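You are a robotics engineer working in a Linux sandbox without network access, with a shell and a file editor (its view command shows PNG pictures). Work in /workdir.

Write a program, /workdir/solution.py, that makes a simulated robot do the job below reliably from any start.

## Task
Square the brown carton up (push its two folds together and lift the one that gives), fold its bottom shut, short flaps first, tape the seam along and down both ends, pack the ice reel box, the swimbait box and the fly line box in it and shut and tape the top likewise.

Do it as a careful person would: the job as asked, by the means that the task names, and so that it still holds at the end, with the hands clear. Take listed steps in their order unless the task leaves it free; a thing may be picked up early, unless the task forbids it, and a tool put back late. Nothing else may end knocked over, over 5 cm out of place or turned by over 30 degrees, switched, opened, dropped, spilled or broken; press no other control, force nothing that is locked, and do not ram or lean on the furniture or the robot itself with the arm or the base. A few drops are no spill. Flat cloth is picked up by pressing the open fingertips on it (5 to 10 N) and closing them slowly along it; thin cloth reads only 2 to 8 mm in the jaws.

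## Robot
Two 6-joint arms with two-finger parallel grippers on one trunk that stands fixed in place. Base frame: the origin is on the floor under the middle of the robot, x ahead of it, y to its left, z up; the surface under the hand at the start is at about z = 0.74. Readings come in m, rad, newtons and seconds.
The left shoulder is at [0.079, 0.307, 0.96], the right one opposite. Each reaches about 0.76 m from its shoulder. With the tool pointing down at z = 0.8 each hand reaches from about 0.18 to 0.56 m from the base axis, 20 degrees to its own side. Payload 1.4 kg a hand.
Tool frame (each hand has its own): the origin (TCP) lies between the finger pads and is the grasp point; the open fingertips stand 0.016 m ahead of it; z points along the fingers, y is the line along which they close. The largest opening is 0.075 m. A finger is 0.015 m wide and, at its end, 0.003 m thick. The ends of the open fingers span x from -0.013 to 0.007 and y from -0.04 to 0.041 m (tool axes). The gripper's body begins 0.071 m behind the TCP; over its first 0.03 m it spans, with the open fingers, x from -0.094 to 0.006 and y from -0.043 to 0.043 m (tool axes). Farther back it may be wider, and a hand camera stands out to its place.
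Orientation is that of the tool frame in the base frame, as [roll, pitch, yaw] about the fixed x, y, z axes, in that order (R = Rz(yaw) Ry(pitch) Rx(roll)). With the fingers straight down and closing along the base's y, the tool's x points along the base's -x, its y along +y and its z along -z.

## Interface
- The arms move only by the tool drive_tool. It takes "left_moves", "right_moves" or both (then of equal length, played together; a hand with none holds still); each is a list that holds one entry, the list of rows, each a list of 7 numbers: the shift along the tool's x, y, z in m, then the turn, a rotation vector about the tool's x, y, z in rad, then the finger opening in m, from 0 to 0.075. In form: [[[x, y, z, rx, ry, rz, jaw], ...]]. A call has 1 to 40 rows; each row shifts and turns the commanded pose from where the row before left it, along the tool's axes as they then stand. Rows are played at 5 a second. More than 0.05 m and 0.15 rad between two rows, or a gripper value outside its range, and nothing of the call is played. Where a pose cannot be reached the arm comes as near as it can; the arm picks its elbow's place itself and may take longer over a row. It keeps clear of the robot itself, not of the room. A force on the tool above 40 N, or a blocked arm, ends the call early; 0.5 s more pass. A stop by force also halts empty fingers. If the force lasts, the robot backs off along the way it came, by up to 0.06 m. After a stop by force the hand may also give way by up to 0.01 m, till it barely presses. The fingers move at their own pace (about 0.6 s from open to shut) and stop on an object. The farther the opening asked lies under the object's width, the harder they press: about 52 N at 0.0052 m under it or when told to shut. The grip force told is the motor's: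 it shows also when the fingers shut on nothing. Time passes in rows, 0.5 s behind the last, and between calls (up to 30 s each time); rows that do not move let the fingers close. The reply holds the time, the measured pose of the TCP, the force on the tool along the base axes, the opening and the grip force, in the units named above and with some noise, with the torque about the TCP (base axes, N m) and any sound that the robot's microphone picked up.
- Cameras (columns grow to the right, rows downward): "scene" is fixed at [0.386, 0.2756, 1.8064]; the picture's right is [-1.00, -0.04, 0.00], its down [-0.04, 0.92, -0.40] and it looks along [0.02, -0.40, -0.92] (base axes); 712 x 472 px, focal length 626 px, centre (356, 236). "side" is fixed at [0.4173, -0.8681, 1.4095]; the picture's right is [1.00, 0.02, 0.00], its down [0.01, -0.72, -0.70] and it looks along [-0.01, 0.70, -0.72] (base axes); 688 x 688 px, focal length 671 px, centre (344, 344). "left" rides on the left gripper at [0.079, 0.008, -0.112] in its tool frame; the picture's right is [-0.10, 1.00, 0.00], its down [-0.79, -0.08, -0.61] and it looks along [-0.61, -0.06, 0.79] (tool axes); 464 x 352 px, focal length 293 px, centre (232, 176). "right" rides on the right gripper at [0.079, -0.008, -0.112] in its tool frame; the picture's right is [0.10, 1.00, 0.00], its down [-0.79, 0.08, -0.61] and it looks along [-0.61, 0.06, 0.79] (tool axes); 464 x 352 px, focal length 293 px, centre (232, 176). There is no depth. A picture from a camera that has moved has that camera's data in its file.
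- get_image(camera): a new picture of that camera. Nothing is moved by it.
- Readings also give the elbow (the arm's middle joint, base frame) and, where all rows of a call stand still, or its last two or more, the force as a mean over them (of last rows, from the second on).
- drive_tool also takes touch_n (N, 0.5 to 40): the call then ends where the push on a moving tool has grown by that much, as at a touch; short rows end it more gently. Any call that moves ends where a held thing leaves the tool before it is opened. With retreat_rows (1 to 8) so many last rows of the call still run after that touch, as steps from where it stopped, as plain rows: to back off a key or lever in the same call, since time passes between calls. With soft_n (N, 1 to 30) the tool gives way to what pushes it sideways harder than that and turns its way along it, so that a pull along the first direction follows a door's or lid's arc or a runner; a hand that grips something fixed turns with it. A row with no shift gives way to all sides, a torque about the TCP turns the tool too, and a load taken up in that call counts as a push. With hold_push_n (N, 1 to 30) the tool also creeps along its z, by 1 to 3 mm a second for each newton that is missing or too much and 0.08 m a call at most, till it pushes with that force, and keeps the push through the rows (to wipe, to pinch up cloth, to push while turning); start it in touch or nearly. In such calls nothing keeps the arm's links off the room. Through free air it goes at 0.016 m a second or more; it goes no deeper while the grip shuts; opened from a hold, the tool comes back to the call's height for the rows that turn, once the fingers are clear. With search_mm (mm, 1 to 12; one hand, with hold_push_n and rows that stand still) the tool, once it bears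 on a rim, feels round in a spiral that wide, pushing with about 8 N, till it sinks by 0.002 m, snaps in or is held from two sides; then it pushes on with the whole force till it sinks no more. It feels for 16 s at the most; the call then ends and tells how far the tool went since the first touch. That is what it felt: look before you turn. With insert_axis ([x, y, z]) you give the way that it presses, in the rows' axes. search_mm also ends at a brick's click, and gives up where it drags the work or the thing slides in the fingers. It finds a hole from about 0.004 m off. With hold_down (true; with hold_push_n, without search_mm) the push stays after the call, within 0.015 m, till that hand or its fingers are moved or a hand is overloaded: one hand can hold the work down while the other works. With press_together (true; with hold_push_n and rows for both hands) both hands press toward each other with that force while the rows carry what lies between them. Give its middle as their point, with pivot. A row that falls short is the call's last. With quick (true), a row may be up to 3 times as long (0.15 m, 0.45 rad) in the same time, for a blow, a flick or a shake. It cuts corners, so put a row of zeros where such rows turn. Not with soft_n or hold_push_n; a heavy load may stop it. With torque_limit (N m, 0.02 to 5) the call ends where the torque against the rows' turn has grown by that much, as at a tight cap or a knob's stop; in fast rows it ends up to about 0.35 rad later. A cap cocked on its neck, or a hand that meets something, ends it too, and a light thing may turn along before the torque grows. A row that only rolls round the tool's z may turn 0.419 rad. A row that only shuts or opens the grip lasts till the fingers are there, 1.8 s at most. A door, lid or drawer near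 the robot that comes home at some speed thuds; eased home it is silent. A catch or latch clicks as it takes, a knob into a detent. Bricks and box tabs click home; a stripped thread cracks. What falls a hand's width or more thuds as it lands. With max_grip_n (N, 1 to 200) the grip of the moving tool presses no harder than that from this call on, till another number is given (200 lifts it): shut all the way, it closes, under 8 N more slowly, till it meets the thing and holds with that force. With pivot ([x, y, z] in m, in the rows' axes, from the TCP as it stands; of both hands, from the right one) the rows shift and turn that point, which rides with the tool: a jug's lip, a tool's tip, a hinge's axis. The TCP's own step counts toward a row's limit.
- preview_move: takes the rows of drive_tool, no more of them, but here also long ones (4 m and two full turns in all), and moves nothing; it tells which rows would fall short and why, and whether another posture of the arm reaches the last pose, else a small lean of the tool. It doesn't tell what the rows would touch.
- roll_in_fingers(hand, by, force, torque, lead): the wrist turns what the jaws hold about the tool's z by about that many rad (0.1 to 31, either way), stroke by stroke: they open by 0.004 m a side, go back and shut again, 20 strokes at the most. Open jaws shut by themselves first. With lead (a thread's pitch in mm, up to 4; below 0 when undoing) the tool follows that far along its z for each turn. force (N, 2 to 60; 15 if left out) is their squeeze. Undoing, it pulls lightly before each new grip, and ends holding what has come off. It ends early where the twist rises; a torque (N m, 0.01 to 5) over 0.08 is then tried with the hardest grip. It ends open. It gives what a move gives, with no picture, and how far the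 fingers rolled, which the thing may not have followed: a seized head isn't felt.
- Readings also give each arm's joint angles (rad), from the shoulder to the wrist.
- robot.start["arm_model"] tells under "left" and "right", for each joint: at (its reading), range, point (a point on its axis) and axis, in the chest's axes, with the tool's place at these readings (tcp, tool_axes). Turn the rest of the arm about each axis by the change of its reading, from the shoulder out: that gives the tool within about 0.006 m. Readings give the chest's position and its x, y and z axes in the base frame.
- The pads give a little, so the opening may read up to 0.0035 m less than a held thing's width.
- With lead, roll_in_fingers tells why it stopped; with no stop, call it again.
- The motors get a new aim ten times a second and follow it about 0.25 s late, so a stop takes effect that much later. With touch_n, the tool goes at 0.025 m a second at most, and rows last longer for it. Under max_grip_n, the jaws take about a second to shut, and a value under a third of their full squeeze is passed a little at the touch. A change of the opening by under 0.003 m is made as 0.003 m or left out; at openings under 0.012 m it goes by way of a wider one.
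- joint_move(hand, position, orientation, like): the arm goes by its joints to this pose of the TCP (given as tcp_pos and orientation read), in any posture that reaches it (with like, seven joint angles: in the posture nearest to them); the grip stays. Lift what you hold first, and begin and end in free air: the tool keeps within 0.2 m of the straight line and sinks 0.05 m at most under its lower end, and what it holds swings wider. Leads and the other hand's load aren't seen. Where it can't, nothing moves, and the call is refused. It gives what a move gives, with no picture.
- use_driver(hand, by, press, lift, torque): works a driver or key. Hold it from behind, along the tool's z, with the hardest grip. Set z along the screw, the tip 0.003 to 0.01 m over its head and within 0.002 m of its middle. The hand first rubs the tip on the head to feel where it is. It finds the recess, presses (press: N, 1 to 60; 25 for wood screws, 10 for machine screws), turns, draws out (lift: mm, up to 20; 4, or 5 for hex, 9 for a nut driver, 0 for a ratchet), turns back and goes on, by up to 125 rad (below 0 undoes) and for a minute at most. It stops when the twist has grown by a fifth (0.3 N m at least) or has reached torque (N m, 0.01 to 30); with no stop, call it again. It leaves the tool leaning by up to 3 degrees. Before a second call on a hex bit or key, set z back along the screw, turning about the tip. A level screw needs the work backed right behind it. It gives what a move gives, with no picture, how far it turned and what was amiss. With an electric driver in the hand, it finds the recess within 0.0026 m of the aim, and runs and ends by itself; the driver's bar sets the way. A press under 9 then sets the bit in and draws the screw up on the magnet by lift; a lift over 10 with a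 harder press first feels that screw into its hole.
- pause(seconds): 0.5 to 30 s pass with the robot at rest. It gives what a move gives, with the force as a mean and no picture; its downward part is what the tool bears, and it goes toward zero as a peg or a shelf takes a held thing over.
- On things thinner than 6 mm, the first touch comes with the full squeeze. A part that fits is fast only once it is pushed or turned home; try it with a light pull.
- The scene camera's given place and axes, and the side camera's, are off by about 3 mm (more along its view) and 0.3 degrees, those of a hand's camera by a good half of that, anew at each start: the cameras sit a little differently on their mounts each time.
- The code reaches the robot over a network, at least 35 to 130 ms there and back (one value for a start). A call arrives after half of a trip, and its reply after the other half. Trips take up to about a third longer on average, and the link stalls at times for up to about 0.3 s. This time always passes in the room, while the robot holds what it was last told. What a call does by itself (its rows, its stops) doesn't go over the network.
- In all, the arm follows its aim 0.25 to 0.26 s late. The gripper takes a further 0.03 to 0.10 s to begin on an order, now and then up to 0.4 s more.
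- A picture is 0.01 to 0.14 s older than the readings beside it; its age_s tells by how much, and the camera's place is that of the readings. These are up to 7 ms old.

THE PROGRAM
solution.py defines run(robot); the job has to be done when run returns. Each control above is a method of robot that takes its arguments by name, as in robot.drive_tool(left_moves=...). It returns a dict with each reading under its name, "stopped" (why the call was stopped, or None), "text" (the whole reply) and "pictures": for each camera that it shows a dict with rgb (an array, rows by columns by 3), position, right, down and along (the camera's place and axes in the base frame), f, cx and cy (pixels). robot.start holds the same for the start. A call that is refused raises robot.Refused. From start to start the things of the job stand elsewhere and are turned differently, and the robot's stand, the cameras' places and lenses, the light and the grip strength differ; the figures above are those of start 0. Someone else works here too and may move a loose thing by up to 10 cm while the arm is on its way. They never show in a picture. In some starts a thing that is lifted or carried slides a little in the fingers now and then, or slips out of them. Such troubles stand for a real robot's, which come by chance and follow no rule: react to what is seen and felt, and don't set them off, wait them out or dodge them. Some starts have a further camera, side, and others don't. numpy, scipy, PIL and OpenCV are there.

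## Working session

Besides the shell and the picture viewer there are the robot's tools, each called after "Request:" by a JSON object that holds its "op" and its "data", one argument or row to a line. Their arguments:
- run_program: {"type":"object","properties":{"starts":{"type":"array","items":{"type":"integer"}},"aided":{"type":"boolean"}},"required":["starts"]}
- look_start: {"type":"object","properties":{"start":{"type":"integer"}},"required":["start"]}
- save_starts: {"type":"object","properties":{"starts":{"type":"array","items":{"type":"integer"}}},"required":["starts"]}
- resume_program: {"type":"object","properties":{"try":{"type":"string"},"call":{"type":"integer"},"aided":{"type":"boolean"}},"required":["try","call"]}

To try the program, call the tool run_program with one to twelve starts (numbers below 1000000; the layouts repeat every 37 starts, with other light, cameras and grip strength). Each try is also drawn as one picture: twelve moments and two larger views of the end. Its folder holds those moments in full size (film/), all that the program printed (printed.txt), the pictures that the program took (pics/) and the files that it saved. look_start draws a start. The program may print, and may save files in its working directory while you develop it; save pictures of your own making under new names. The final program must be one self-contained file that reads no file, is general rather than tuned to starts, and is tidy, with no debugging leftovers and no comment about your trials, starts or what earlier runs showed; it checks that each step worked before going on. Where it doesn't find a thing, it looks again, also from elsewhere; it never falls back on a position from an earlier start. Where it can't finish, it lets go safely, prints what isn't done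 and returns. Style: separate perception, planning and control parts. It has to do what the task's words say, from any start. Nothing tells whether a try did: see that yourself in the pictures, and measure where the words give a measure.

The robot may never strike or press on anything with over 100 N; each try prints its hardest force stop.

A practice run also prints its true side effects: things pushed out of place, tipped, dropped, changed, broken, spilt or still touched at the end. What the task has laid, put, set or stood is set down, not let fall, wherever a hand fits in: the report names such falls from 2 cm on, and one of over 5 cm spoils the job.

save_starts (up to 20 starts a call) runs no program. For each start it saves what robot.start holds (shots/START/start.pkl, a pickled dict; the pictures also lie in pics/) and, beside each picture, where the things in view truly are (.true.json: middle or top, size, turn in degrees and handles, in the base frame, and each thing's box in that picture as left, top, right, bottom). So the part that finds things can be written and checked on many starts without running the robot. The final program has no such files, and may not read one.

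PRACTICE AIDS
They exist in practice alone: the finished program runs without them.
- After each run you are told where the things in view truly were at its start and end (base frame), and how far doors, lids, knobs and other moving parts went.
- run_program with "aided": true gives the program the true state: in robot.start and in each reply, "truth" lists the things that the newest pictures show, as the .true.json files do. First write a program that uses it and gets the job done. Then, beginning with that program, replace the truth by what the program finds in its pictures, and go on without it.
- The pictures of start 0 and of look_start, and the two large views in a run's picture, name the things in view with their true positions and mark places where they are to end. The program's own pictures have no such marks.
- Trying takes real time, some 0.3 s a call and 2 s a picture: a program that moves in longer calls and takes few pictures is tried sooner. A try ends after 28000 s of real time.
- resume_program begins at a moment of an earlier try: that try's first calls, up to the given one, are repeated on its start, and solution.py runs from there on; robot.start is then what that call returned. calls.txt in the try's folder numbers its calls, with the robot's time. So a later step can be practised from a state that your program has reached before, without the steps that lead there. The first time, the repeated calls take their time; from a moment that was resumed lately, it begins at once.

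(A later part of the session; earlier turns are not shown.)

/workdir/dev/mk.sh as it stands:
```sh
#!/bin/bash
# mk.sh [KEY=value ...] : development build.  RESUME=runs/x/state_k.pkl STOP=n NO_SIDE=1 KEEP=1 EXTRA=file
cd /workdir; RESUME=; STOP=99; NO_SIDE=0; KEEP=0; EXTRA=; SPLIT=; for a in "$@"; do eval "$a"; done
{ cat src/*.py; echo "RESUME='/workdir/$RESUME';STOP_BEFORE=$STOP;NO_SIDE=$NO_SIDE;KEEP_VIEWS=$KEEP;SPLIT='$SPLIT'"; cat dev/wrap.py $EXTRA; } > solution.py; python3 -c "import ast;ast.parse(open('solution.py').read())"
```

```bash
cd /workdir && grep -v "   fit\|>travel" runs/082_start7/log.txt | cut -c1-200 | sed -n '1,45p;$p'; grep TAPE runs/082_start7/log.txt; python3 dev/tapeview.py runs/082_start7 runs/081_start8 runs/081_start10; cat dev/tapeview.py
```

```text
PRINT state 081_start7/state_7.pkl 0.001
[247 447s] pause (0.5,) w87 b 89 89 52 44 t 1 -0 2 0 @0.488,-0.135,0.866 y139 t90
[247 447s] ===== 7 taping the bottom real=1
[251 455s] LOC tape gun (0.366,-0.596,0.769,10) ['sc', 'si', 'ri'] err[ 2.2 -0.5  0. ] +0.4d tilt0 
[252 458s] take_gun:2840 | r[ 0.325 -0.622  0.764] e[ 0. -1.  3.] 0.5d F[1. 0. 0.] g55 w87? b 89 89 52 44 t 1 -0? 2? 0 @0.488,-0.135,0.866 y139 t90
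[253 460s] fingers right 21.8mm 56.1N
[254 461s] take_gun:2848 | r[ 0.325 -0.621  0.792] e[-8.  1. -5.] 2.5d F[-0.  1. -5.] g22 held[-5. -2.  3.] w87? b 89 89 52 44 t 1 -0? 2? 0 @0.488,-0.135,0.866 y139 t90
[255 465s]    ! ['stopped in row 14 (right hand): the held thing left the tool; the commanded pose is now the measured one']
PRINT trying again: the tape gun has slipped out of the fingers
[256 466s] withdraw:2338 | l[0.315 0.014 0.955] e[ 0. -0.  0.] 0.1d F[0. 0. 1.] g0 | r[ 0.457 -0.573  0.917] e[-0. -0. -0.] 0.2d F[ 0. -0.  0.] g0 w87? b 89 89 52 44 t 1 -0? 2? 0 @0.488,-0.135,0.866 y
[260 472s] LOC brown carton (0.432,-0.191,0.867,-41) ['sc', 'si'] err[-3.  -0.5  1. ] +0.4d lean-2.7 up[90. 92. 53. 45.]  w87? b 89? 89 52? 44 t 1? -0? 2? 0 @0.488,-0.135,0.866 y139 t90
[269 486s] LOC brown carton (0.432,-0.190,0.867,-41) ['ri', 'le', 'sc', 'si'] err[-3.3  1.2  1. ] +0.6d lean-2.8 up[90. 92. 52. 43.]  w87 b 89 89 52 44 t 1 -0 2 0 @0.488,-0.135,0.866 y139 t90
[269 486s] FLAPS (0.432,-0.190,0.867,-41) err[-3.3  1.2  1. ] +0.6d lean-2.8 up[90. 92. 52. 43.]  w87 b 89 89 52 44 t 1 -0 2 0 @0.488,-0.135,0.866 y139 t90
[269 486s]    find tape gun 87 100 0.87 2
[269 486s] FOUND tape gun (0.569,-0.576,0.769,80) err[-1.4  1.7  0. ] -0.5d tilt0 (stale)
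[269 486s] LOC ice reel box (0.363,0.249,0.760,141) ['sc', 'si'] err[-3.1 -0.1  0. ] +0.2d tilt0 
[269 486s] LOC fly line box (0.263,0.304,0.757,-119) ['sc', 'si'] err[-4.3  2.4  0.5] +0.4d tilt0 
[269 486s]    find swimbait box 18 26 0.69 2
[269 486s] LOC swimbait box (0.467,0.300,0.755,148) ['sc', 'si'] err[-2.9  1.5  0. ] -0.5d tilt0 
[273 492s] LOC tape gun (0.569,-0.576,0.769,80) ['sc', 'si', 'ri'] err[-0.9  2.4  0. ] -0.1d tilt0 
[274 499s]    MOVED tape gun [0.57, -0.578, 0.769] 80.0 -> [0.468, -0.574, 0.769] 86.0 0
[274 499s] pull:2650 | r[ 0.44  -0.537  0.841] e[-1. -0. -2.] 0.4d F[ 1. -0. -1.] g0 w87 b 89 89 52 44 t 1 -0 2 0? @0.488,-0.135,0.866 y139 t90
[280 503s] LOC tape gun (0.467,-0.574,0.769,87) ['ri', 'sc', 'si'] err[-0.9  0.4  0. ] +0.7d tilt0 
[284 506s] LOC tape gun (0.469,-0.569,0.769,87) ['sc', 'si', 'ri'] err[0.6 4.6 0. ] +0.5d tilt0 
[285 508s] take_gun:2840 | r[ 0.48  -0.615  0.762] e[-3.  0.  0.] 0.4d F[-1.  1.  0.] g55 w87 b 89 89 52 44 t 1? -0 2 0 @0.488,-0.135,0.866 y139 t90
[286 510s] fingers right 21.8mm 56.8N
[287 512s] take_gun:2848 | r[ 0.481 -0.615  0.789] e[-3. -1. -6.] 0.4d F[-2.  0. -5.] g22 held[-3. -2.  3.] w87 b 89 89 52 44 t 1? -0 2 0 @0.488,-0.135,0.866 y139 t90
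[289 516s] lay_gun:2853 | r[ 0.343 -0.635  0.764] e[-2. -2. -0.] 0.9d F[ 0. -0. -3.] g22 H68:table+3 held[-3. -1.  2.] w87 b 89 89 52 44 t 1? -0 2 0 @0.488,-0.135,0.866 y139 t90
[290 517s] lay_gun:2855 | r[ 0.343 -0.635  0.762] e[ 0. -1.  1.] 0.3d F[ 3. -1.  5.] g22 f0:gun0-4 w87 b 89 89 52 44 t 1? -0 2 0 @0.488,-0.135,0.866 y139 t90
[291 518s] fingers right 54.8mm 0.1N
[292 520s] lay_gun:2858 | r[ 0.342 -0.635  0.817] e[-1. -0. -4.] 0.2d F[-1. -0. -1.] g55 w87 b 89 89 52 44 t 1? -0 2 0 @0.488,-0.135,0.866 y139 t90
[295 520s] LOC tape gun (0.370,-0.595,0.769,34) ['sc', 'si', 'ri'] err[2.9 1.4 0. ] +0.2d tilt0 
[299 522s] LOC tape gun (0.369,-0.596,0.769,34) ['sc', 'si', 'ri'] err[1.8 0.3 0. ] +0.4d tilt0 
[300 524s] take_gun:2840 | r[ 0.34  -0.636  0.761] e[-1. -1.  0.] 0.7d F[ 1. -0. -0.] g55 w87 b 89 89 52 44 t 1? -0 2 0 @0.488,-0.135,0.866 y139 t90
[301 526s] fingers right 21.8mm 55.5N
[302 527s] take_gun:2848 | r[ 0.341 -0.635  0.79 ] e[-6. -3. -7.] 2.3d F[-0.  0. -5.] g22 held[-2. -3.  2.] w87 b 89 89 52 44 t 1? -0 2 0 @0.488,-0.135,0.866 y139 t90
[308 538s] LOAD tape gun [-0.046 -0.018 -0.003] [ 0.159  0.001 -0.987] err[ 2.9 -2.8  1.6] handle[ 5.1 -3.5  1.8] 
[309 540s] tape:2902 | r[ 0.567 -0.303  1.058] e[ -4.  -1. -13.] 4.4d F[ 0. -0. -3.] g22 held[ 1. -3.  3.] roller[156.  -2.   1.] true[157.   2.   1.] w87? b 89 89 52 44 t 1 -0 2? 0 @0.488,-0.135,0.86
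[313 542s] LOC brown carton (0.434,-0.189,0.867,-41) ['sc', 'si', 'le'] err[-1.2  1.8  1. ] +0.4d lean-2.5 up[90. 92. 53. 45.]  w87? b 89 89 52 44 t 1 -0 2? 0 @0.488,-0.135,0.866 y139 t90
[314 545s] begin_strip:2922 | l[ 0.378 -0.141  0.972] e[-1.  1.  0.] 0.3d F[-0. -1.  2.] g75 f1:bbf+2 w87? b 89 89 52 44 t 1 -0 2? 0 @0.488,-0.135,0.866 y139 t90
[315 546s] begin_strip:2922 | l[ 0.377 -0.14   0.955] e[ 5. -9. 22.] 4.9d F[ 1. -0.  5.] g60 f1:bbf-1 f1:fbf+1 w87? b 89 89 62 57 t 1 -0 2? 0 @0.490,-0.134,0.866 y138 t90
[316 549s] begin_strip:2922 | l[ 0.373 -0.136  0.93 ] e[ 11. -18.  35.] 9.0d F[ 1. -0.  9.] g40 f1:bbf-2 f1:fbf-3 w87? b 90 90 86 86 t 1 -0 2? 0 @0.491,-0.132,0.866 y138 t90
[317 551s] begin_strip:2922 | l[ 0.375 -0.136  0.914] e[ 33. -47.  76.] 20.7d F[ 0. -0. 20.] g30 f0:bbf-5 f4:rbf-6 f0:fbf-5 w87? b 90 90 90 90 t 1 -0 2? 0 @0.491,-0.132,0.866 y138 t90
[321 557s]    ! ['heard: rip, rip']
[321 557s] roll_on:2911 | r[ 0.541 -0.279  1.093] e[ 22. -21.  -2.] 11.1d F[ 4. -4. -5.] g22 H15:bbf+0 H14:fbf-6 H18:lw-12 H18:lbf-7 held[ 2. -8.  1.] roller[117.  -3.  37.] true[129.  -0.  35.] w87 b
PRINT end call 361 t=644 real=292 w87 b 90 90 90 90 t 1 -0 2 -0 @0.488,-0.135,0.866 y141 t90
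[360 642s] TAPE [0.24 0.29 0.29 0.31 0.36 0.45 0.44 0.4  0.33 0.32 0.23 0.2  0.2  0.64 0.68 0.6 ]
"""tapeview.py run... : rectified faces as inspect_tape saw them"""
import sys
__name__='lib';exec(open('/workdir/dev/fits.py').read())
import re
def tape_records(run):
    calls=[int(l[1:].split()[0]) for l in open(run+'/log.txt') if 'inspect_tape' in l and '| l[' in l]
    R=records(run)
    return [next(r for r in R if r[0]>c and r[1]=='refined' and r[4].name==CARTON) for c in calls]
def unrolled(u,v):
    """u along the tape from the -x wall's foot to the +x wall's foot"""
    L=OUTSIDE[0]/2
    x=np.clip(u,-L,L);z=LID-np.maximum(np.abs(u)-L,0)
    n=np.where((np.abs(u)>L)[:,None],np.sign(u)[:,None]*X,Z)
    return np.column_stack([x,v,z]),n
def strips(r):
    views=views_of(r[3]);c=r[6];out=[]
    us,vs=np.arange(-.215,.215,.001),np.arange(-.075,.075,.001)
    u,v=grid(us,vs);p,n=unrolled(u,v);p=apply(c.frame,p);n=n@c.frame[:3,:3].T
    for w in views:
        ok=w.clear_to(p,())&(dot(unit(w.frame[:3,3]-p),n)>.1)
        im=(sample(w.rgb,w.project(p))*ok[:,None]).reshape(len(us),len(vs),3).transpose(1,0,2)[...,::-1]
        im=np.ascontiguousarray(np.uint8(im));cv2.putText(im,w.camera,(3,12),0,.4,(0,255,255));out.append(im)
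    return np.hstack(out+[0*out[0]]*(4-len(out)))
if len(sys.argv)>1 and 'tapeview' in sys.argv[0]:
    cv2.imwrite('/workdir/v/a.jpg',np.vstack([strips(r) for run in sys.argv[1:] for r in tape_records(run)]))
```

View /workdir/v/a.jpg

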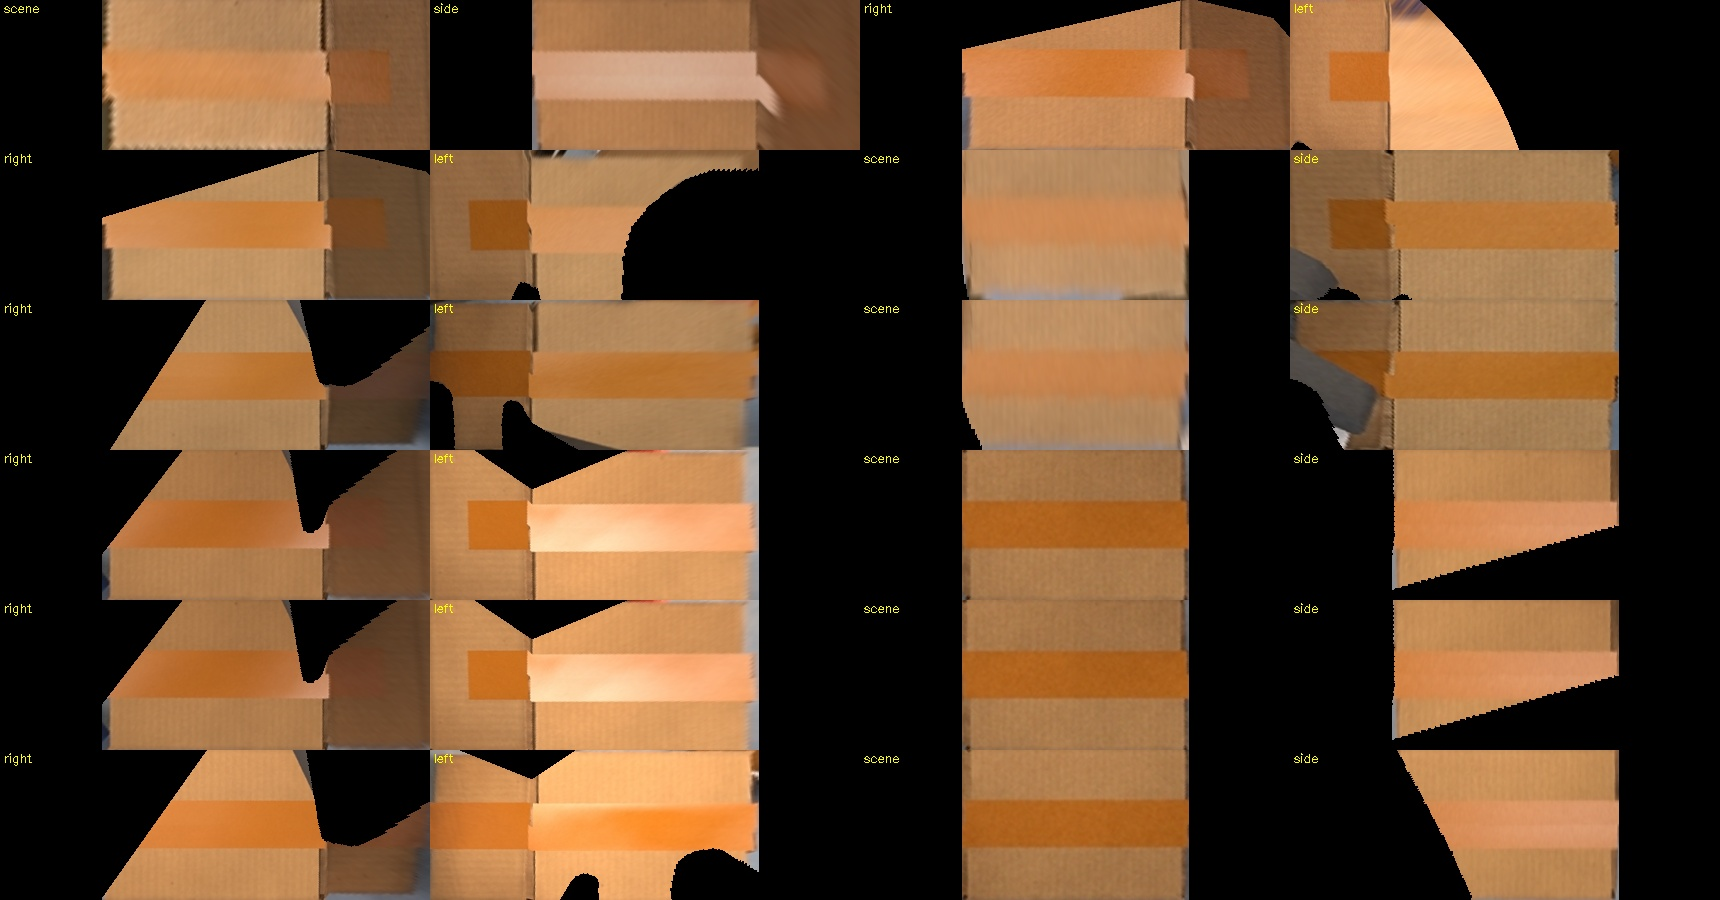

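```bash
cd /workdir && bash dev/mk.sh && rm -rf /tmp/src_083 && cp -r src /tmp/src_083 && df -h /workdir | tail -1 && du -sh runs
```

```text
/dev/vda        252G  4.5G   77G   6% /
2.9G	runs
```

Request:
{"op": "run_program", "data": {
  "starts": [11,12,14,15,16,17,28,34],
  "aided": true
}}

```text
start 11: the program ran to its end; ended at 1294 s after 727 calls; force stops 1, the hardest at 52 N; side effects: none; picture: runs/083_start11/film.png
truly, at the start (base frame, m): brown carton middle [0.394, -0.026, 0.742], turned -102.0 degrees; ice reel box middle [0.506, 0.219, 0.76], turned -69.0 degrees; brown carton inside top [0.35, -0.017, 0.818], turned -102.0 degrees; swimbait box middle [0.316, 0.266, 0.755], turned -179.0 degrees; fly line box middle [0.603, 0.153, 0.757], turned 104.0 degrees; brown carton back bottom flap middle [0.276, -0.154, 0.751], turned to 0.0 degrees (shut 90.0, open 0.0); brown carton back wall middle [0.363, -0.173, 0.751], turned to 178.0 degrees (shut 90.0, open 0.0); brown carton front bottom flap middle [0.307, -0.008, 0.742], turned to 0.0 degrees (shut 90.0, open 0.0); brown carton right bottom flap middle [0.273, -0.19, 0.744], turned to -0.0 degrees (shut 90.0, open 0.0); brown carton left bottom flap middle [0.318, 0.026, 0.748], turned to 0.0 degrees (shut 90.0, open 0.0); brown carton right wall middle [0.356, -0.207, 0.744], turned to 2.0 degrees (shut 90.0, open 0.0); brown carton left wall middle [0.401, 0.008, 0.748], turned to 2.0 degrees (shut 90.0, open 0.0); brown carton back top flap middle [0.45, -0.191, 0.751], turned to 0.0 degrees (shut 90.0, open 0.0); brown carton front top flap middle [0.481, -0.044, 0.742], turned to 0.0 degrees (shut 90.0, open 0.0); brown carton right top flap middle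 [0.439, -0.224, 0.744], turned to -0.0 degrees (shut 90.0, open 0.0); brown carton left top flap middle [0.484, -0.009, 0.748], turned to 0.0 degrees (shut 90.0, open 0.0)
truly, at the end (base frame, m): brown carton middle [0.376, -0.249, 0.792], turned 142.0 degrees; red tape gun middle [0.415, -0.45, 0.769], turned 11.0 degrees; brown carton front top flap middle [0.4, -0.219, 0.843], turned to 90.3 degrees (shut 90.0, open 0.0)
truly, parts that move: brown carton back bottom flap turns from 90 (shut) to 0 (open) degrees: 0 at the start, 0 to 90.3 on the way, 90 at the end; brown carton back wall turns from 90 (shut) to 0 (open) degrees: 178 at the start, 45 to 178 on the way, 92.6 at the end; brown carton front bottom flap turns from 90 (shut) to 0 (open) degrees: 0 at the start, 0 to 90.3 on the way, 90 at the end; brown carton right bottom flap turns from 90 (shut) to 0 (open) degrees: -0 at the start, -0 to 145.8 on the way, 89.7 at the end; brown carton left bottom flap turns from 90 (shut) to 0 (open) degrees: 0 at the start, -5.5 to 145.7 on the way, 89.7 at the end; brown carton right wall turns from 90 (shut) to 0 (open) degrees: 2 at the start, 2 to 135 on the way, 87.4 at the end; brown carton left wall turns from 90 (shut) to 0 (open) degrees: 2 at the start, 2 to 135 on the way, 87.4 at the end; brown carton back top flap turns from 90 (shut) to 0 (open) degrees: 0 at the start, -0.9 to 90.3 on the way, 90.3 at the end
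trying again: the brown carton is not where it was
trying again: stopped in row 4 (left hand): the force on the tool passed its limit at 52 N (the readings are from after the stop); the commanded pose is now the measured one
end call 727 t=1294 real=1763 w87? b 90? 90? 90? 90? t 90? 90? 90 90? @0.376,-0.249,0.792 y142 t90

start 12: the program ran to its end; ended at 1293 s after 773 calls; force stops 0; side effects: none; picture: runs/083_start12/film.png
truly, at the start (base frame, m): ice reel box middle [0.444, -0.024, 0.76], turned 14.0 degrees; brown carton inside top [0.423, -0.257, 0.818], turned -54.0 degrees; swimbait box middle [0.473, 0.074, 0.755], turned 161.0 degrees; fly line box middle [0.664, -0.047, 0.757], turned 0.0 degrees; brown carton front bottom flap middle [0.387, -0.283, 0.742], turned to 0.0 degrees (shut 90.0, open 0.0); brown carton left bottom flap middle [0.37, -0.252, 0.748], turned to 0.0 degrees (shut 90.0, open 0.0); brown carton back bottom flap middle [0.474, -0.405, 0.751], turned to 0.0 degrees (shut 90.0, open 0.0); brown carton right bottom flap middle [0.498, -0.431, 0.744], turned to -0.0 degrees (shut 90.0, open 0.0); brown carton left wall middle [0.439, -0.203, 0.748], turned to 2.0 degrees (shut 90.0, open 0.0); brown carton back wall middle [0.546, -0.353, 0.751], turned to 178.0 degrees (shut 90.0, open 0.0); brown carton front top flap middle [0.532, -0.18, 0.742], turned to 0.0 degrees (shut 90.0, open 0.0); brown carton left top flap middle [0.508, -0.153, 0.748], turned to 0.0 degrees (shut 90.0, open 0.0); brown carton back top flap middle [0.619, -0.302, 0.751], turned to 0.0 degrees (shut 90.0, open 0.0); red tape gun middle [0.514, -0.596, 0.769], turned 10.0 degrees
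truly, at the end (base frame, m): brown carton middle [0.379, -0.24, 0.792], turned 136.0 degrees; brown carton front top flap middle [0.406, -0.212, 0.843], turned to 90.3 degrees (shut 90.0, open 0.0); brown carton left top flap middle [0.483, -0.235, 0.839], turned to 90.2 degrees (shut 90.0, open 0.0); brown carton right top flap middle [0.378, -0.131, 0.839], turned to 90.1 degrees (shut 90.0, open 0.0); brown carton back top flap middle [0.455, -0.153, 0.843], turned to 90.3 degrees (shut 90.0, open 0.0); brown carton left wall middle [0.511, -0.26, 0.792], turned to 87.7 degrees (shut 90.0, open 0.0); brown carton right wall middle [0.35, -0.105, 0.792], turned to 87.7 degrees (shut 90.0, open 0.0); brown carton back wall middle [0.482, -0.125, 0.792], turned to 92.3 degrees (shut 90.0, open 0.0)
truly, parts that move: brown carton front bottom flap turns from 90 (shut) to 0 (open) degrees: 0 at the start, 0 to 90.3 on the way, 90 at the end; brown carton left bottom flap turns from 90 (shut) to 0 (open) degrees: 0 at the start, -5.2 to 149.1 on the way, 89.7 at the end; brown carton back bottom flap turns from 90 (shut) to 0 (open) degrees: 0 at the start, 0 to 90.3 on the way, 90 at the end; brown carton right bottom flap turns from 90 (shut) to 0 (open) degrees: -0 at the start, -0.6 to 146.9 on the way, 89.7 at the end; brown carton left wall turns from 90 (shut) to 0 (open) degrees: 2 at the start, 2 to 135 on the way, 87.7 at the end; brown carton back wall turns from 90 (shut) to 0 (open) degrees: 178 at the start, 45 to 178 on the way, 92.3 at the end; brown carton front top flap turns from 90 (shut) to 0 (open) degrees: 0 at the start, 0 to 90.3 on the way, 90.3 at the end; brown carton left top flap turns from 90 (shut) to 0 (open) degrees: 0 at the start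, 0 to 145.7 on the way, 90.2 at the end
end call 773 t=1293 real=1753 w88 b 90? 90? 90? 90? t 90 90 90 90 @0.379,-0.240,0.792 y136 t90

start 14: the program ran to its end; ended at 1173 s after 666 calls; force stops 0; side effects: none; picture: runs/083_start14/film.png
truly, at the start (base frame, m): brown carton middle [0.372, -0.064, 0.742], turned -92.0 degrees; ice reel box middle [0.549, 0.236, 0.76], turned -57.0 degrees; brown carton inside top [0.327, -0.062, 0.818], turned -92.0 degrees; swimbait box middle [0.433, 0.18, 0.755], turned 68.0 degrees; fly line box middle [0.56, 0.12, 0.757], turned 0.0 degrees; brown carton front bottom flap middle [0.283, -0.06, 0.742], turned to 0.0 degrees (shut 90.0, open 0.0); brown carton left bottom flap middle [0.288, -0.025, 0.748], turned to 0.0 degrees (shut 90.0, open 0.0); brown carton back bottom flap middle [0.277, -0.21, 0.751], turned to 0.0 degrees (shut 90.0, open 0.0); brown carton left wall middle [0.373, -0.029, 0.748], turned to 2.0 degrees (shut 90.0, open 0.0); brown carton back wall middle [0.366, -0.214, 0.751], turned to 178.0 degrees (shut 90.0, open 0.0); brown carton right bottom flap middle [0.28, -0.245, 0.744], turned to -0.0 degrees (shut 90.0, open 0.0); brown carton right wall middle [0.365, -0.249, 0.744], turned to 2.0 degrees (shut 90.0, open 0.0); brown carton front top flap middle [0.46, -0.067, 0.742], turned to 0.0 degrees (shut 90.0, open 0.0); brown carton left top flap middle [0.458, -0.032, 0.748], turned to 0.0 degrees (shut 90.0, open 0.0); brown carton back top flap middle [0.455, -0.217, 0.751], turned to 0.0 degrees (shut 90.0, open 0.0); brown carton right top flap middle [0.45, -0.252, 0.744], turned to -0.0 degrees (shut 90.0, open 0.0)
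truly, at the end (base frame, m): brown carton middle [0.371, -0.244, 0.792], turned 140.0 degrees; brown carton front top flap middle [0.396, -0.215, 0.843], turned to 90.3 degrees (shut 90.0, open 0.0); red tape gun middle [0.467, -0.499, 0.769], turned 11.0 degrees; brown carton left top flap middle [0.474, -0.233, 0.839], turned to 90.0 degrees (shut 90.0, open 0.0)
truly, parts that move: brown carton front bottom flap turns from 90 (shut) to 0 (open) degrees: 0 at the start, 0 to 90.3 on the way, 90.1 at the end; brown carton left bottom flap turns from 90 (shut) to 0 (open) degrees: 0 at the start, -5.3 to 148.5 on the way, 89.7 at the end; brown carton back bottom flap turns from 90 (shut) to 0 (open) degrees: 0 at the start, -0.6 to 90.3 on the way, 90 at the end; brown carton left wall turns from 90 (shut) to 0 (open) degrees: 2 at the start, 2 to 135 on the way, 87.4 at the end; brown carton back wall turns from 90 (shut) to 0 (open) degrees: 178 at the start, 45 to 178 on the way, 92.6 at the end; brown carton right bottom flap turns from 90 (shut) to 0 (open) degrees: -0 at the start, -0 to 146.2 on the way, 89.7 at the end; brown carton right wall turns from 90 (shut) to 0 (open) degrees: 2 at the start, 2 to 135 on the way, 87.4 at the end; brown carton front top flap turns from 90 (shut) to 0 (open) degrees: 0 at the start, 0 to 90.4 on the way, 90.3 at the end
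trying again: the swimbait box has slipped out of the fingers
end call 666 t=1173 real=1609 w87? b 90? 90? 90? 90? t 90 90? 90 90? @0.371,-0.244,0.792 y140 t90

start 15: the program ran to its end; ended at 1186 s after 688 calls; force stops 0; side effects: none; picture: runs/083_start15/film.png
truly, at the start (base frame, m): ice reel box middle [0.463, 0.122, 0.76], turned -85.0 degrees; brown carton inside top [0.345, -0.045, 0.818], turned -90.0 degrees; swimbait box middle [0.456, 0.289, 0.755], turned -173.0 degrees; fly line box middle [0.561, 0.193, 0.757], turned -163.0 degrees; brown carton front bottom flap middle [0.301, -0.045, 0.742], turned to 0.0 degrees (shut 90.0, open 0.0); brown carton left bottom flap middle [0.305, -0.01, 0.748], turned to 0.0 degrees (shut 90.0, open 0.0); brown carton left wall middle [0.39, -0.01, 0.748], turned to 2.0 degrees (shut 90.0, open 0.0); brown carton back bottom flap middle [0.301, -0.195, 0.751], turned to 0.0 degrees (shut 90.0, open 0.0); brown carton back wall middle [0.39, -0.195, 0.751], turned to 178.0 degrees (shut 90.0, open 0.0); brown carton right bottom flap middle [0.305, -0.23, 0.744], turned to -0.0 degrees (shut 90.0, open 0.0); brown carton left top flap middle [0.475, -0.01, 0.748], turned to 0.0 degrees (shut 90.0, open 0.0); brown carton front top flap middle [0.479, -0.045, 0.742], turned to 0.0 degrees (shut 90.0, open 0.0); brown carton right wall middle [0.39, -0.23, 0.744], turned to 2.0 degrees (shut 90.0, open 0.0); brown carton back top flap middle [0.479, -0.195, 0.751], turned to 0.0 degrees (shut 90.0, open 0.0); brown carton right top flap middle [0.475, -0.23, 0.744], turned to -0.0 degrees (shut 90.0, open 0.0); red tape gun middle [0.414, -0.446, 0.769], turned 10.0 degrees
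truly, at the end (base frame, m): brown carton middle [0.375, -0.246, 0.792], turned 141.0 degrees; red tape gun middle [0.415, -0.447, 0.769], turned 11.0 degrees; brown carton front top flap middle [0.399, -0.216, 0.843], turned to 90.3 degrees (shut 90.0, open 0.0); brown carton left top flap middle [0.477, -0.231, 0.839], turned to 90.1 degrees (shut 90.0, open 0.0); brown carton right top flap middle [0.364, -0.137, 0.839], turned to 90.3 degrees (shut 90.0, open 0.0); brown carton left wall middle [0.508, -0.254, 0.792], turned to 87.4 degrees (shut 90.0, open 0.0); brown carton back top flap middle [0.442, -0.152, 0.843], turned to 90.3 degrees (shut 90.0, open 0.0)
truly, parts that move: brown carton front bottom flap turns from 90 (shut) to 0 (open) degrees: 0 at the start, 0 to 90.3 on the way, 90.1 at the end; brown carton left bottom flap turns from 90 (shut) to 0 (open) degrees: 0 at the start, -5.4 to 148.3 on the way, 89.7 at the end; brown carton left wall turns from 90 (shut) to 0 (open) degrees: 2 at the start, 2 to 135 on the way, 87.4 at the end; brown carton back bottom flap turns from 90 (shut) to 0 (open) degrees: 0 at the start, -0.6 to 90.3 on the way, 90 at the end; brown carton back wall turns from 90 (shut) to 0 (open) degrees: 178 at the start, 45 to 178 on the way, 92.6 at the end; brown carton right bottom flap turns from 90 (shut) to 0 (open) degrees: -0 at the start, -0.9 to 147.3 on the way, 89.7 at the end; brown carton left top flap turns from 90 (shut) to 0 (open) degrees: 0 at the start, 0 to 146.6 on the way, 90.1 at the end; brown carton front top flap turns from 90 (shut) to 0 (open) degrees: 0 at the start, -0.2 to 90.4 on the way, 90.3 at the end
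end call 688 t=1186 real=1632 w87? b 90? 90? 90? 90? t 90 90 90 90 @0.375,-0.246,0.792 y141 t90

start 16: the program ran to its end; ended at 335 s after 138 calls; force stops 0; side effects: none; picture: runs/083_start16/film.png
truly, at the start (base frame, m): ice reel box middle [0.498, 0.075, 0.76], turned -73.0 degrees; brown carton inside top [0.455, -0.135, 0.818], turned -78.0 degrees; swimbait box middle [0.624, 0.073, 0.755], turned -47.0 degrees; fly line box middle [0.571, 0.24, 0.757], turned -104.0 degrees; brown carton front bottom flap middle [0.412, -0.145, 0.742], turned to 0.0 degrees (shut 90.0, open 0.0); brown carton left bottom flap middle [0.408, -0.11, 0.748], turned to 0.0 degrees (shut 90.0, open 0.0); brown carton back bottom flap middle [0.444, -0.291, 0.751], turned to 0.0 degrees (shut 90.0, open 0.0); brown carton left wall middle [0.491, -0.092, 0.748], turned to 2.0 degrees (shut 90.0, open 0.0); brown carton right bottom flap middle [0.455, -0.325, 0.744], turned to -0.0 degrees (shut 90.0, open 0.0); brown carton back wall middle [0.531, -0.272, 0.751], turned to 178.0 degrees (shut 90.0, open 0.0); brown carton right wall middle [0.538, -0.307, 0.744], turned to 2.0 degrees (shut 90.0, open 0.0); brown carton left top flap middle [0.574, -0.074, 0.748], turned to 0.0 degrees (shut 90.0, open 0.0); brown carton front top flap middle [0.586, -0.107, 0.742], turned to 0.0 degrees (shut 90.0, open 0.0); brown carton back top flap middle [0.618, -0.253, 0.751], turned to 0.0 degrees (shut 90.0, open 0.0); brown carton right top flap middle [0.621, -0.289, 0.744], turned to -0.0 degrees (shut 90.0, open 0.0)
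truly, at the end (base frame, m): ice reel box middle [0.44, 0.221, 0.76], turned -14.0 degrees; brown carton inside top [0.38, -0.089, 0.818], turned -100.0 degrees; swimbait box middle [0.47, 0.343, 0.755], turned 13.0 degrees; fly line box middle [0.571, 0.24, 0.757], turned -104.0 degrees; red tape gun middle [0.564, -0.546, 0.769], turned 10.0 degrees; brown carton right top flap middle [0.474, -0.294, 0.744], turned to 0.0 degrees (shut 90.0, open 0.0); brown carton back top flap middle [0.484, -0.26, 0.751], turned to 0.0 degrees (shut 90.0, open 0.0); brown carton right wall middle [0.391, -0.279, 0.744], turned to 2.0 degrees (shut 90.0, open 0.0); brown carton back wall middle [0.397, -0.244, 0.751], turned to 178.0 degrees (shut 90.0, open 0.0); brown carton right bottom flap middle [0.307, -0.263, 0.744], turned to -0.1 degrees (shut 90.0, open 0.0); brown carton back bottom flap middle [0.31, -0.228, 0.751], turned to 0.5 degrees (shut 90.0, open 0.0); brown carton front top flap middle [0.511, -0.113, 0.742], turned to 0.0 degrees (shut 90.0, open 0.0); brown carton left top flap middle [0.514, -0.077, 0.748], turned to 0.0 degrees (shut 90.0, open 0.0); brown carton left wall middle [0.43, -0.062, 0.748], turned to 2.0 degrees (shut 90.0, open 0.0); brown carton front bottom flap middle [0.337, -0.081, 0.742], turned to 0.1 degrees (shut 90.0, open 0.0)
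truly, parts that move: brown carton front bottom flap turns from 90 (shut) to 0 (open) degrees: 0 at the start, 0 to 0.1 on the way, 0.1 at the end; brown carton left bottom flap turns from 90 (shut) to 0 (open) degrees: 0 at the start, 0 to 0 on the way, 0 at the end; brown carton back bottom flap turns from 90 (shut) to 0 (open) degrees: 0 at the start, 0 to 0.6 on the way, 0.5 at the end; brown carton left wall turns from 90 (shut) to 0 (open) degrees: 2 at the start, 2 to 2 on the way, 2 at the end; brown carton right bottom flap turns from 90 (shut) to 0 (open) degrees: -0 at the start, -0.1 to -0 on the way, -0.1 at the end; brown carton back wall turns from 90 (shut) to 0 (open) degrees: 178 at the start, 178 to 178 on the way, 178 at the end; brown carton right wall turns from 90 (shut) to 0 (open) degrees: 2 at the start, 2 to 2 on the way, 2 at the end; brown carton left top flap turns from 90 (shut) to 0 (open) degrees: 0 at the start, 0 to 0 on the way, 0 at the end
FAILED 3 squaring the carton up Stuck('the brown carton is nowhere to be seen') search:2423<f:3050<find_anew:2445<locate:2440<f:3050<inspect:2454

start 17: the program ran to its end; ended at 1166 s after 663 calls; force stops 0; side effects: none; picture: runs/083_start17/film.png
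truly, at the start (base frame, m): brown carton middle [0.311, -0.114, 0.742], turned -69.0 degrees; ice reel box middle [0.282, 0.111, 0.76], turned 175.0 degrees; brown carton inside top [0.27, -0.129, 0.818], turned -69.0 degrees; swimbait box middle [0.321, 0.254, 0.755], turned -82.0 degrees; fly line box middle [0.443, 0.109, 0.757], turned 125.0 degrees; brown carton back wall middle [0.364, -0.254, 0.751], turned to 178.0 degrees (shut 90.0, open 0.0); brown carton back top flap middle [0.447, -0.223, 0.751], turned to 0.0 degrees (shut 90.0, open 0.0); brown carton left wall middle [0.299, -0.081, 0.748], turned to 2.0 degrees (shut 90.0, open 0.0); brown carton front top flap middle [0.395, -0.082, 0.742], turned to 0.0 degrees (shut 90.0, open 0.0); brown carton right wall middle [0.376, -0.287, 0.744], turned to 2.0 degrees (shut 90.0, open 0.0); brown carton back bottom flap middle [0.281, -0.285, 0.751], turned to 0.0 degrees (shut 90.0, open 0.0); brown carton left top flap middle [0.379, -0.051, 0.748], turned to 0.0 degrees (shut 90.0, open 0.0); brown carton right top flap middle [0.456, -0.257, 0.744], turned to -0.0 degrees (shut 90.0, open 0.0); brown carton front bottom flap middle [0.228, -0.145, 0.742], turned to 0.0 degrees (shut 90.0, open 0.0); brown carton left bottom flap middle [0.22, -0.11, 0.748], turned to 0.0 degrees (shut 90.0, open 0.0); brown carton right bottom flap middle [0.297, -0.317, 0.744], turned to -0.0 degrees (shut 90.0, open 0.0)
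truly, at the end (base frame, m): brown carton middle [0.372, -0.249, 0.792], turned 141.0 degrees; red tape gun middle [0.364, -0.498, 0.769], turned 11.0 degrees; brown carton front top flap middle [0.396, -0.219, 0.843], turned to 90.3 degrees (shut 90.0, open 0.0); brown carton left top flap middle [0.474, -0.234, 0.839], turned to 90.1 degrees (shut 90.0, open 0.0); brown carton front bottom flap middle [0.396, -0.219, 0.742], turned to 90.0 degrees (shut 90.0, open 0.0); brown carton right top flap middle [0.362, -0.139, 0.839], turned to 90.4 degrees (shut 90.0, open 0.0); brown carton left wall middle [0.505, -0.257, 0.792], turned to 87.4 degrees (shut 90.0, open 0.0); brown carton back top flap middle [0.44, -0.155, 0.843], turned to 90.3 degrees (shut 90.0, open 0.0); brown carton right wall middle [0.331, -0.116, 0.792], turned to 87.4 degrees (shut 90.0, open 0.0); brown carton back bottom flap middle [0.44, -0.155, 0.742], turned to 90.0 degrees (shut 90.0, open 0.0); brown carton back wall middle [0.464, -0.125, 0.792], turned to 92.6 degrees (shut 90.0, open 0.0)
truly, parts that move: brown carton back wall turns from 90 (shut) to 0 (open) degrees: 178 at the start, 45 to 178 on the way, 92.6 at the end; brown carton back top flap turns from 90 (shut) to 0 (open) degrees: 0 at the start, -0.6 to 90.3 on the way, 90.3 at the end; brown carton left wall turns from 90 (shut) to 0 (open) degrees: 2 at the start, 2 to 135 on the way, 87.4 at the end; brown carton front top flap turns from 90 (shut) to 0 (open) degrees: 0 at the start, 0 to 90.4 on the way, 90.3 at the end; brown carton right wall turns from 90 (shut) to 0 (open) degrees: 2 at the start, 2 to 135 on the way, 87.4 at the end; brown carton back bottom flap turns from 90 (shut) to 0 (open) degrees: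 0 at the start, 0 to 90.3 on the way, 90 at the end; brown carton left top flap turns from 90 (shut) to 0 (open) degrees: 0 at the start, 0 to 147.8 on the way, 90.1 at the end; brown carton right top flap turns from 90 (shut) to 0 (open) degrees: -0 at the start, -0 to 149.3 on the way, 90.4 at the end
end call 663 t=1166 real=1598 w87 b 90? 90? 90 90 t 90 90 90 90 @0.372,-0.249,0.792 y141 t90

start 28: the program ran to its end; ended at 1558 s after 879 calls; force stops 0; side effects: none; picture: runs/083_start28/film.png
truly, at the start (base frame, m): brown carton middle [0.307, -0.014, 0.742], turned -86.0 degrees; ice reel box middle [0.363, 0.247, 0.76], turned -10.0 degrees; brown carton inside top [0.263, -0.017, 0.818], turned -86.0 degrees; swimbait box middle [0.582, 0.224, 0.755], turned -98.0 degrees; fly line box middle [0.471, 0.29, 0.757], turned 97.0 degrees; brown carton left wall middle [0.305, 0.021, 0.748], turned to 2.0 degrees (shut 90.0, open 0.0); brown carton left bottom flap middle [0.22, 0.015, 0.748], turned to 0.0 degrees (shut 90.0, open 0.0); brown carton front bottom flap middle [0.218, -0.02, 0.742], turned to 0.0 degrees (shut 90.0, open 0.0); brown carton left top flap middle [0.389, 0.027, 0.748], turned to 0.0 degrees (shut 90.0, open 0.0); brown carton back wall middle [0.317, -0.164, 0.751], turned to 178.0 degrees (shut 90.0, open 0.0); brown carton front top flap middle [0.396, -0.008, 0.742], turned to 0.0 degrees (shut 90.0, open 0.0); brown carton back bottom flap middle [0.229, -0.17, 0.751], turned to 0.0 degrees (shut 90.0, open 0.0); brown carton back top flap middle [0.406, -0.158, 0.751], turned to 0.0 degrees (shut 90.0, open 0.0); red tape gun middle [0.414, -0.396, 0.769], turned 10.0 degrees
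truly, at the end (base frame, m): brown carton middle [0.371, -0.243, 0.792], turned 139.0 degrees; red tape gun middle [0.414, -0.396, 0.769], turned 11.0 degrees; brown carton front top flap middle [0.396, -0.214, 0.843], turned to 90.3 degrees (shut 90.0, open 0.0); brown carton left top flap middle [0.473, -0.232, 0.839], turned to 90.1 degrees (shut 90.0, open 0.0); brown carton right top flap middle [0.364, -0.133, 0.839], turned to 90.4 degrees (shut 90.0, open 0.0); brown carton left wall middle [0.503, -0.255, 0.792], turned to 87.4 degrees (shut 90.0, open 0.0); brown carton back top flap middle [0.441, -0.151, 0.843], turned to 90.3 degrees (shut 90.0, open 0.0); brown carton right wall middle [0.334, -0.109, 0.792], turned to 87.4 degrees (shut 90.0, open 0.0); brown carton back bottom flap middle [0.441, -0.151, 0.742], turned to 90.0 degrees (shut 90.0, open 0.0); brown carton back wall middle [0.466, -0.122, 0.792], turned to 92.6 degrees (shut 90.0, open 0.0)
truly, parts that move: brown carton left wall turns from 90 (shut) to 0 (open) degrees: 2 at the start, 2 to 135 on the way, 87.4 at the end; brown carton left bottom flap turns from 90 (shut) to 0 (open) degrees: 0 at the start, -5.1 to 148.1 on the way, 89.7 at the end; brown carton front bottom flap turns from 90 (shut) to 0 (open) degrees: 0 at the start, 0 to 90.3 on the way, 90 at the end; brown carton left top flap turns from 90 (shut) to 0 (open) degrees: 0 at the start, -0.3 to 147.1 on the way, 90.1 at the end; brown carton back wall turns from 90 (shut) to 0 (open) degrees: 178 at the start, 45 to 178 on the way, 92.6 at the end; brown carton front top flap turns from 90 (shut) to 0 (open) degrees: 0 at the start, 0 to 90.4 on the way, 90.3 at the end; brown carton back bottom flap turns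 from 90 (shut) to 0 (open) degrees: 0 at the start, 0 to 90.3 on the way, 90 at the end; brown carton back top flap turns from 90 (shut) to 0 (open) degrees: 0 at the start, -0.9 to 90.3 on the way, 90.3 at the end
trying again: the tape gun has shifted in the fingers
end call 879 t=1558 real=2270 w87 b 90? 90? 90 90 t 90 90 90 90 @0.371,-0.243,0.792 y139 t90

start 34: the program ran to its end; ended at 1001 s after 608 calls; force stops 0; side effects: none; picture: runs/083_start34/film.png
truly, at the start (base frame, m): brown carton middle [0.462, -0.18, 0.742], turned -80.0 degrees; ice reel box middle [0.438, 0.042, 0.76], turned -73.0 degrees; brown carton inside top [0.418, -0.188, 0.818], turned -80.0 degrees; swimbait box middle [0.539, 0.193, 0.755], turned 119.0 degrees; fly line box middle [0.695, 0.133, 0.757], turned 84.0 degrees; brown carton left bottom flap middle [0.372, -0.161, 0.748], turned to 0.0 degrees (shut 90.0, open 0.0); brown carton front bottom flap middle [0.375, -0.196, 0.742], turned to 0.0 degrees (shut 90.0, open 0.0); brown carton left wall middle [0.456, -0.145, 0.748], turned to 2.0 degrees (shut 90.0, open 0.0); brown carton back bottom flap middle [0.402, -0.343, 0.751], turned to 0.0 degrees (shut 90.0, open 0.0); brown carton right bottom flap middle [0.412, -0.377, 0.744], turned to -0.0 degrees (shut 90.0, open 0.0); brown carton back wall middle [0.489, -0.327, 0.751], turned to 178.0 degrees (shut 90.0, open 0.0); brown carton left top flap middle [0.539, -0.13, 0.748], turned to 0.0 degrees (shut 90.0, open 0.0); brown carton front top flap middle [0.549, -0.164, 0.742], turned to 0.0 degrees (shut 90.0, open 0.0); brown carton right wall middle [0.495, -0.362, 0.744], turned to 2.0 degrees (shut 90.0, open 0.0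); brown carton back top flap middle [0.576, -0.311, 0.751], turned to 0.0 degrees (shut 90.0, open 0.0); brown carton right top flap middle [0.579, -0.347, 0.744], turned to -0.0 degrees (shut 90.0, open 0.0)
truly, at the end (base frame, m): brown carton middle [0.342, 0.013, 0.792], turned 134.0 degrees; ice reel box middle [0.422, 0.088, 0.767], turned -46.0 degrees; swimbait box middle [0.444, 0.249, 0.755], turned 149.0 degrees; fly line box middle [0.554, 0.2, 0.766], turned 85.0 degrees; brown carton left top flap middle [0.472, -0.01, 0.877], turned to 1.4 degrees (shut 90.0, open 0.0); brown carton right top flap middle [0.318, 0.149, 0.877], turned to 1.4 degrees (shut 90.0, open 0.0); brown carton back top flap middle [0.447, 0.125, 0.881], turned to 1.1 degrees (shut 90.0, open 0.0); brown carton left wall middle [0.473, -0.011, 0.792], turned to 87.4 degrees (shut 90.0, open 0.0); brown carton front top flap middle [0.343, 0.014, 0.881], turned to 1.4 degrees (shut 90.0, open 0.0); brown carton right wall middle [0.317, 0.15, 0.792], turned to 87.4 degrees (shut 90.0, open 0.0); brown carton back wall middle [0.448, 0.125, 0.792], turned to 92.6 degrees (shut 90.0, open 0.0); carton leaflet middle [0.753, -0.197, 0.873], turned -77.0 degrees; brown carton left bottom flap middle [0.445, 0.015, 0.746], turned to 89.9 degrees (shut 90.0, open 0.0); brown carton right bottom flap middle [0.345, 0.123, 0.746], turned to 89.9 degrees (shut 90.0, open 0.0); brown carton front bottom flap middle [0.369, 0.04, 0.742], turned to 90.2 degrees (shut 90.0, open 0.0)
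truly, parts that move: brown carton left bottom flap turns from 90 (shut) to 0 (open) degrees: 0 at the start, -5.5 to 144 on the way, 89.9 at the end; brown carton front bottom flap turns from 90 (shut) to 0 (open) degrees: 0 at the start, 0 to 90.3 on the way, 90.2 at the end; brown carton left wall turns from 90 (shut) to 0 (open) degrees: 2 at the start, 2 to 135 on the way, 87.4 at the end; brown carton back bottom flap turns from 90 (shut) to 0 (open) degrees: 0 at the start, 0 to 90.3 on the way, 90.3 at the end; brown carton right bottom flap turns from 90 (shut) to 0 (open) degrees: -0 at the start, -0.7 to 145.9 on the way, 89.9 at the end; brown carton back wall turns from 90 (shut) to 0 (open) degrees: 178 at the start, 45 to 178 on the way, 92.6 at the end; brown carton left top flap turns from 90 (shut) to 0 (open) degrees: 0 at the start, 0 to 1.4 on the way, 1.4 at the end; brown carton front top flap turns from 90 (shut) to 0 (open) degrees: 0 at the start, 0 to 4.3 on the way, 1.4 at the end
trying again: the grip has missed the fly line box
trying again: the grip has missed the fly line box
trying again: the fly line box is not where it was
trying again: the fly line box is not where it was
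trying again: the fly line box is not where it was
trying again: the fly line box is not where it was
FAILED 10 packing the fly line box Stuck('too many attempts have failed') achieve:2573<pack:2950<run:3153
```

```bash
cd /workdir; awk '/===== 3/,0' runs/083_start16/log.txt | grep -v ">travel" | cut -c1-230 | head -40; grep CAL runs/083_start16/log.txt | cut -c1-200
```

```text
[89 149s] ===== 3 squaring the carton up real=197
[91 149s]    fit tape gun 119 138 0.86
[91 149s] LOC tape gun (0.566,-0.547,0.769,11) ['sc', 'si'] err[ 1.5 -0.9  0. ] +0.9d tilt0 (stale)
[91 149s]    fit ice reel box 8 11 0.73
[91 149s] LOC ice reel box (0.440,0.220,0.760,166) ['sc', 'si'] err[-0.1 -0.6  0. ] +0.0d tilt0 
[91 149s]    fit fly line box 21 23 0.91
[91 149s] LOC fly line box (0.570,0.239,0.757,76) ['sc', 'si'] err[-1.2 -1.   0.5] +0.2d tilt0 
[91 149s]    fit swimbait box 6 12 0.50
[91 149s] LOC swimbait box (0.470,0.344,0.755,-167) ['sc', 'si'] err[-0.4  0.9  0. ] -0.2d tilt0 
[98 155s]    fit brown carton 259 298 0.87
[98 155s] LOC brown carton (0.414,-0.136,0.746,-101) ['sc', 'si', 'le', 'ri'] err[-3.3 -1.1 -0.2] +0.1d lean-88.0 up[0. 0. 0. 0.]  w2 b 0 -0 0 0 t 0 -0 0 0 @0.432,-0.061,0.742 y-101 t0
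[99 157s] square:2699 | l[0.452 0.076 0.749] e[0. 1. 1.] 0.6d F[-2.  1.  4.] g0 f0:table-7 | r[ 0.379 -0.306  0.765] e[ 0. -1.  4.] 0.3d F[ 1. -1.  9.] g74 f0:table-3 w2 b 0 -0 0 0 t 0 -0 0 0 @0.432,-0.061,0.742 y-101 t0
[101 168s] square:2702 | l[0.446 0.054 0.747] e[ -3. -15.  12.] 5.4d F[-2. -4.  6.] g0 f0:table-8 | r[ 0.411 -0.135  0.92 ] e[-1. -0.  2.] 0.6d F[-1. -0. -0.] g75 w2 b 0 -0 0 0 t 0 0 0 0 @0.424,-0.097,0.742 y-100 t0
[102 169s] square:2703 | r[ 0.409 -0.144  0.898] e[-1. -0.  3.] 0.3d F[-0.  0.  1.] g75 w2 b 0 -0 0 0 t 0 0 0 0 @0.424,-0.097,0.742 y-100 t0
[103 172s] square:2704 | l[0.466 0.142 0.865] e[ 1. -2. -3.] 0.9d F[-2.  0.  0.] g0 w2 b 0 -0 0 0 t 0 0 0 0 @0.424,-0.097,0.742 y-100 t0
[104 177s] square:2705 | r[ 0.432 -0.028  0.856] e[-0. -2.  2.] 0.3d F[-2. -1.  1.] g75 w2 b 0 -0 0 0 t 0 0 0 0 @0.424,-0.097,0.742 y-100 t0
[105 185s] pause (8,) w2 b 0 -0 0 0 t 0 0 0 0 @0.424,-0.097,0.742 y-100 t0
[106 190s] square:2707 | r[ 0.403 -0.184  0.944] e[ 1. -1.  0.] 0.3d F[ 0.  1. -1.] g75 w2 b 0 -0 0 0 t 0 0 0 0 @0.424,-0.097,0.742 y-100 t0
[108 190s]    fit brown carton 11 187 0.06
[108 190s]    find brown carton 90 257 0.35 2
[114 198s]    fit brown carton 140 526 0.27
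[114 198s]    find brown carton 147 520 0.28 4
[114 198s]    find brown carton 148 529 0.28 4
[118 213s]    find brown carton 155 553 0.28 4
[120 221s]    find brown carton 180 607 0.30 5
[123 232s]    find brown carton 184 675 0.27 6
[125 242s]    find brown carton 187 759 0.25 7
[127 254s]    find brown carton 188 835 0.23 8
[130 268s]    find brown carton 260 1104 0.24 9
[132 283s]    find brown carton 218 943 0.23 10
[134 299s]    find brown carton 218 943 0.23 11
[136 315s]    find brown carton 237 971 0.24 12
[138 335s]    find brown carton 372 1254 0.30 13
PRINT FAILED 3 squaring the carton up Stuck('the brown carton is nowhere to be seen') search:2423<f:3050<find_anew:2445<locate:2440<f:3050<inspect:2454
[32 58s] CAL 1491 1747 [array([ 0. ,  0.3, -0.8, -1.2, -1.1, -5.7]), array([ 0.2,  0. , -0.4,  0.8, -1.5, -0.1])] err[-1.1 -0.7 -0.2] +0.3d lean-88.0 up[0. 0. 0. 0.]  w2? b 0? -0 0? 0 t 0? -0? 0? 0? @
```

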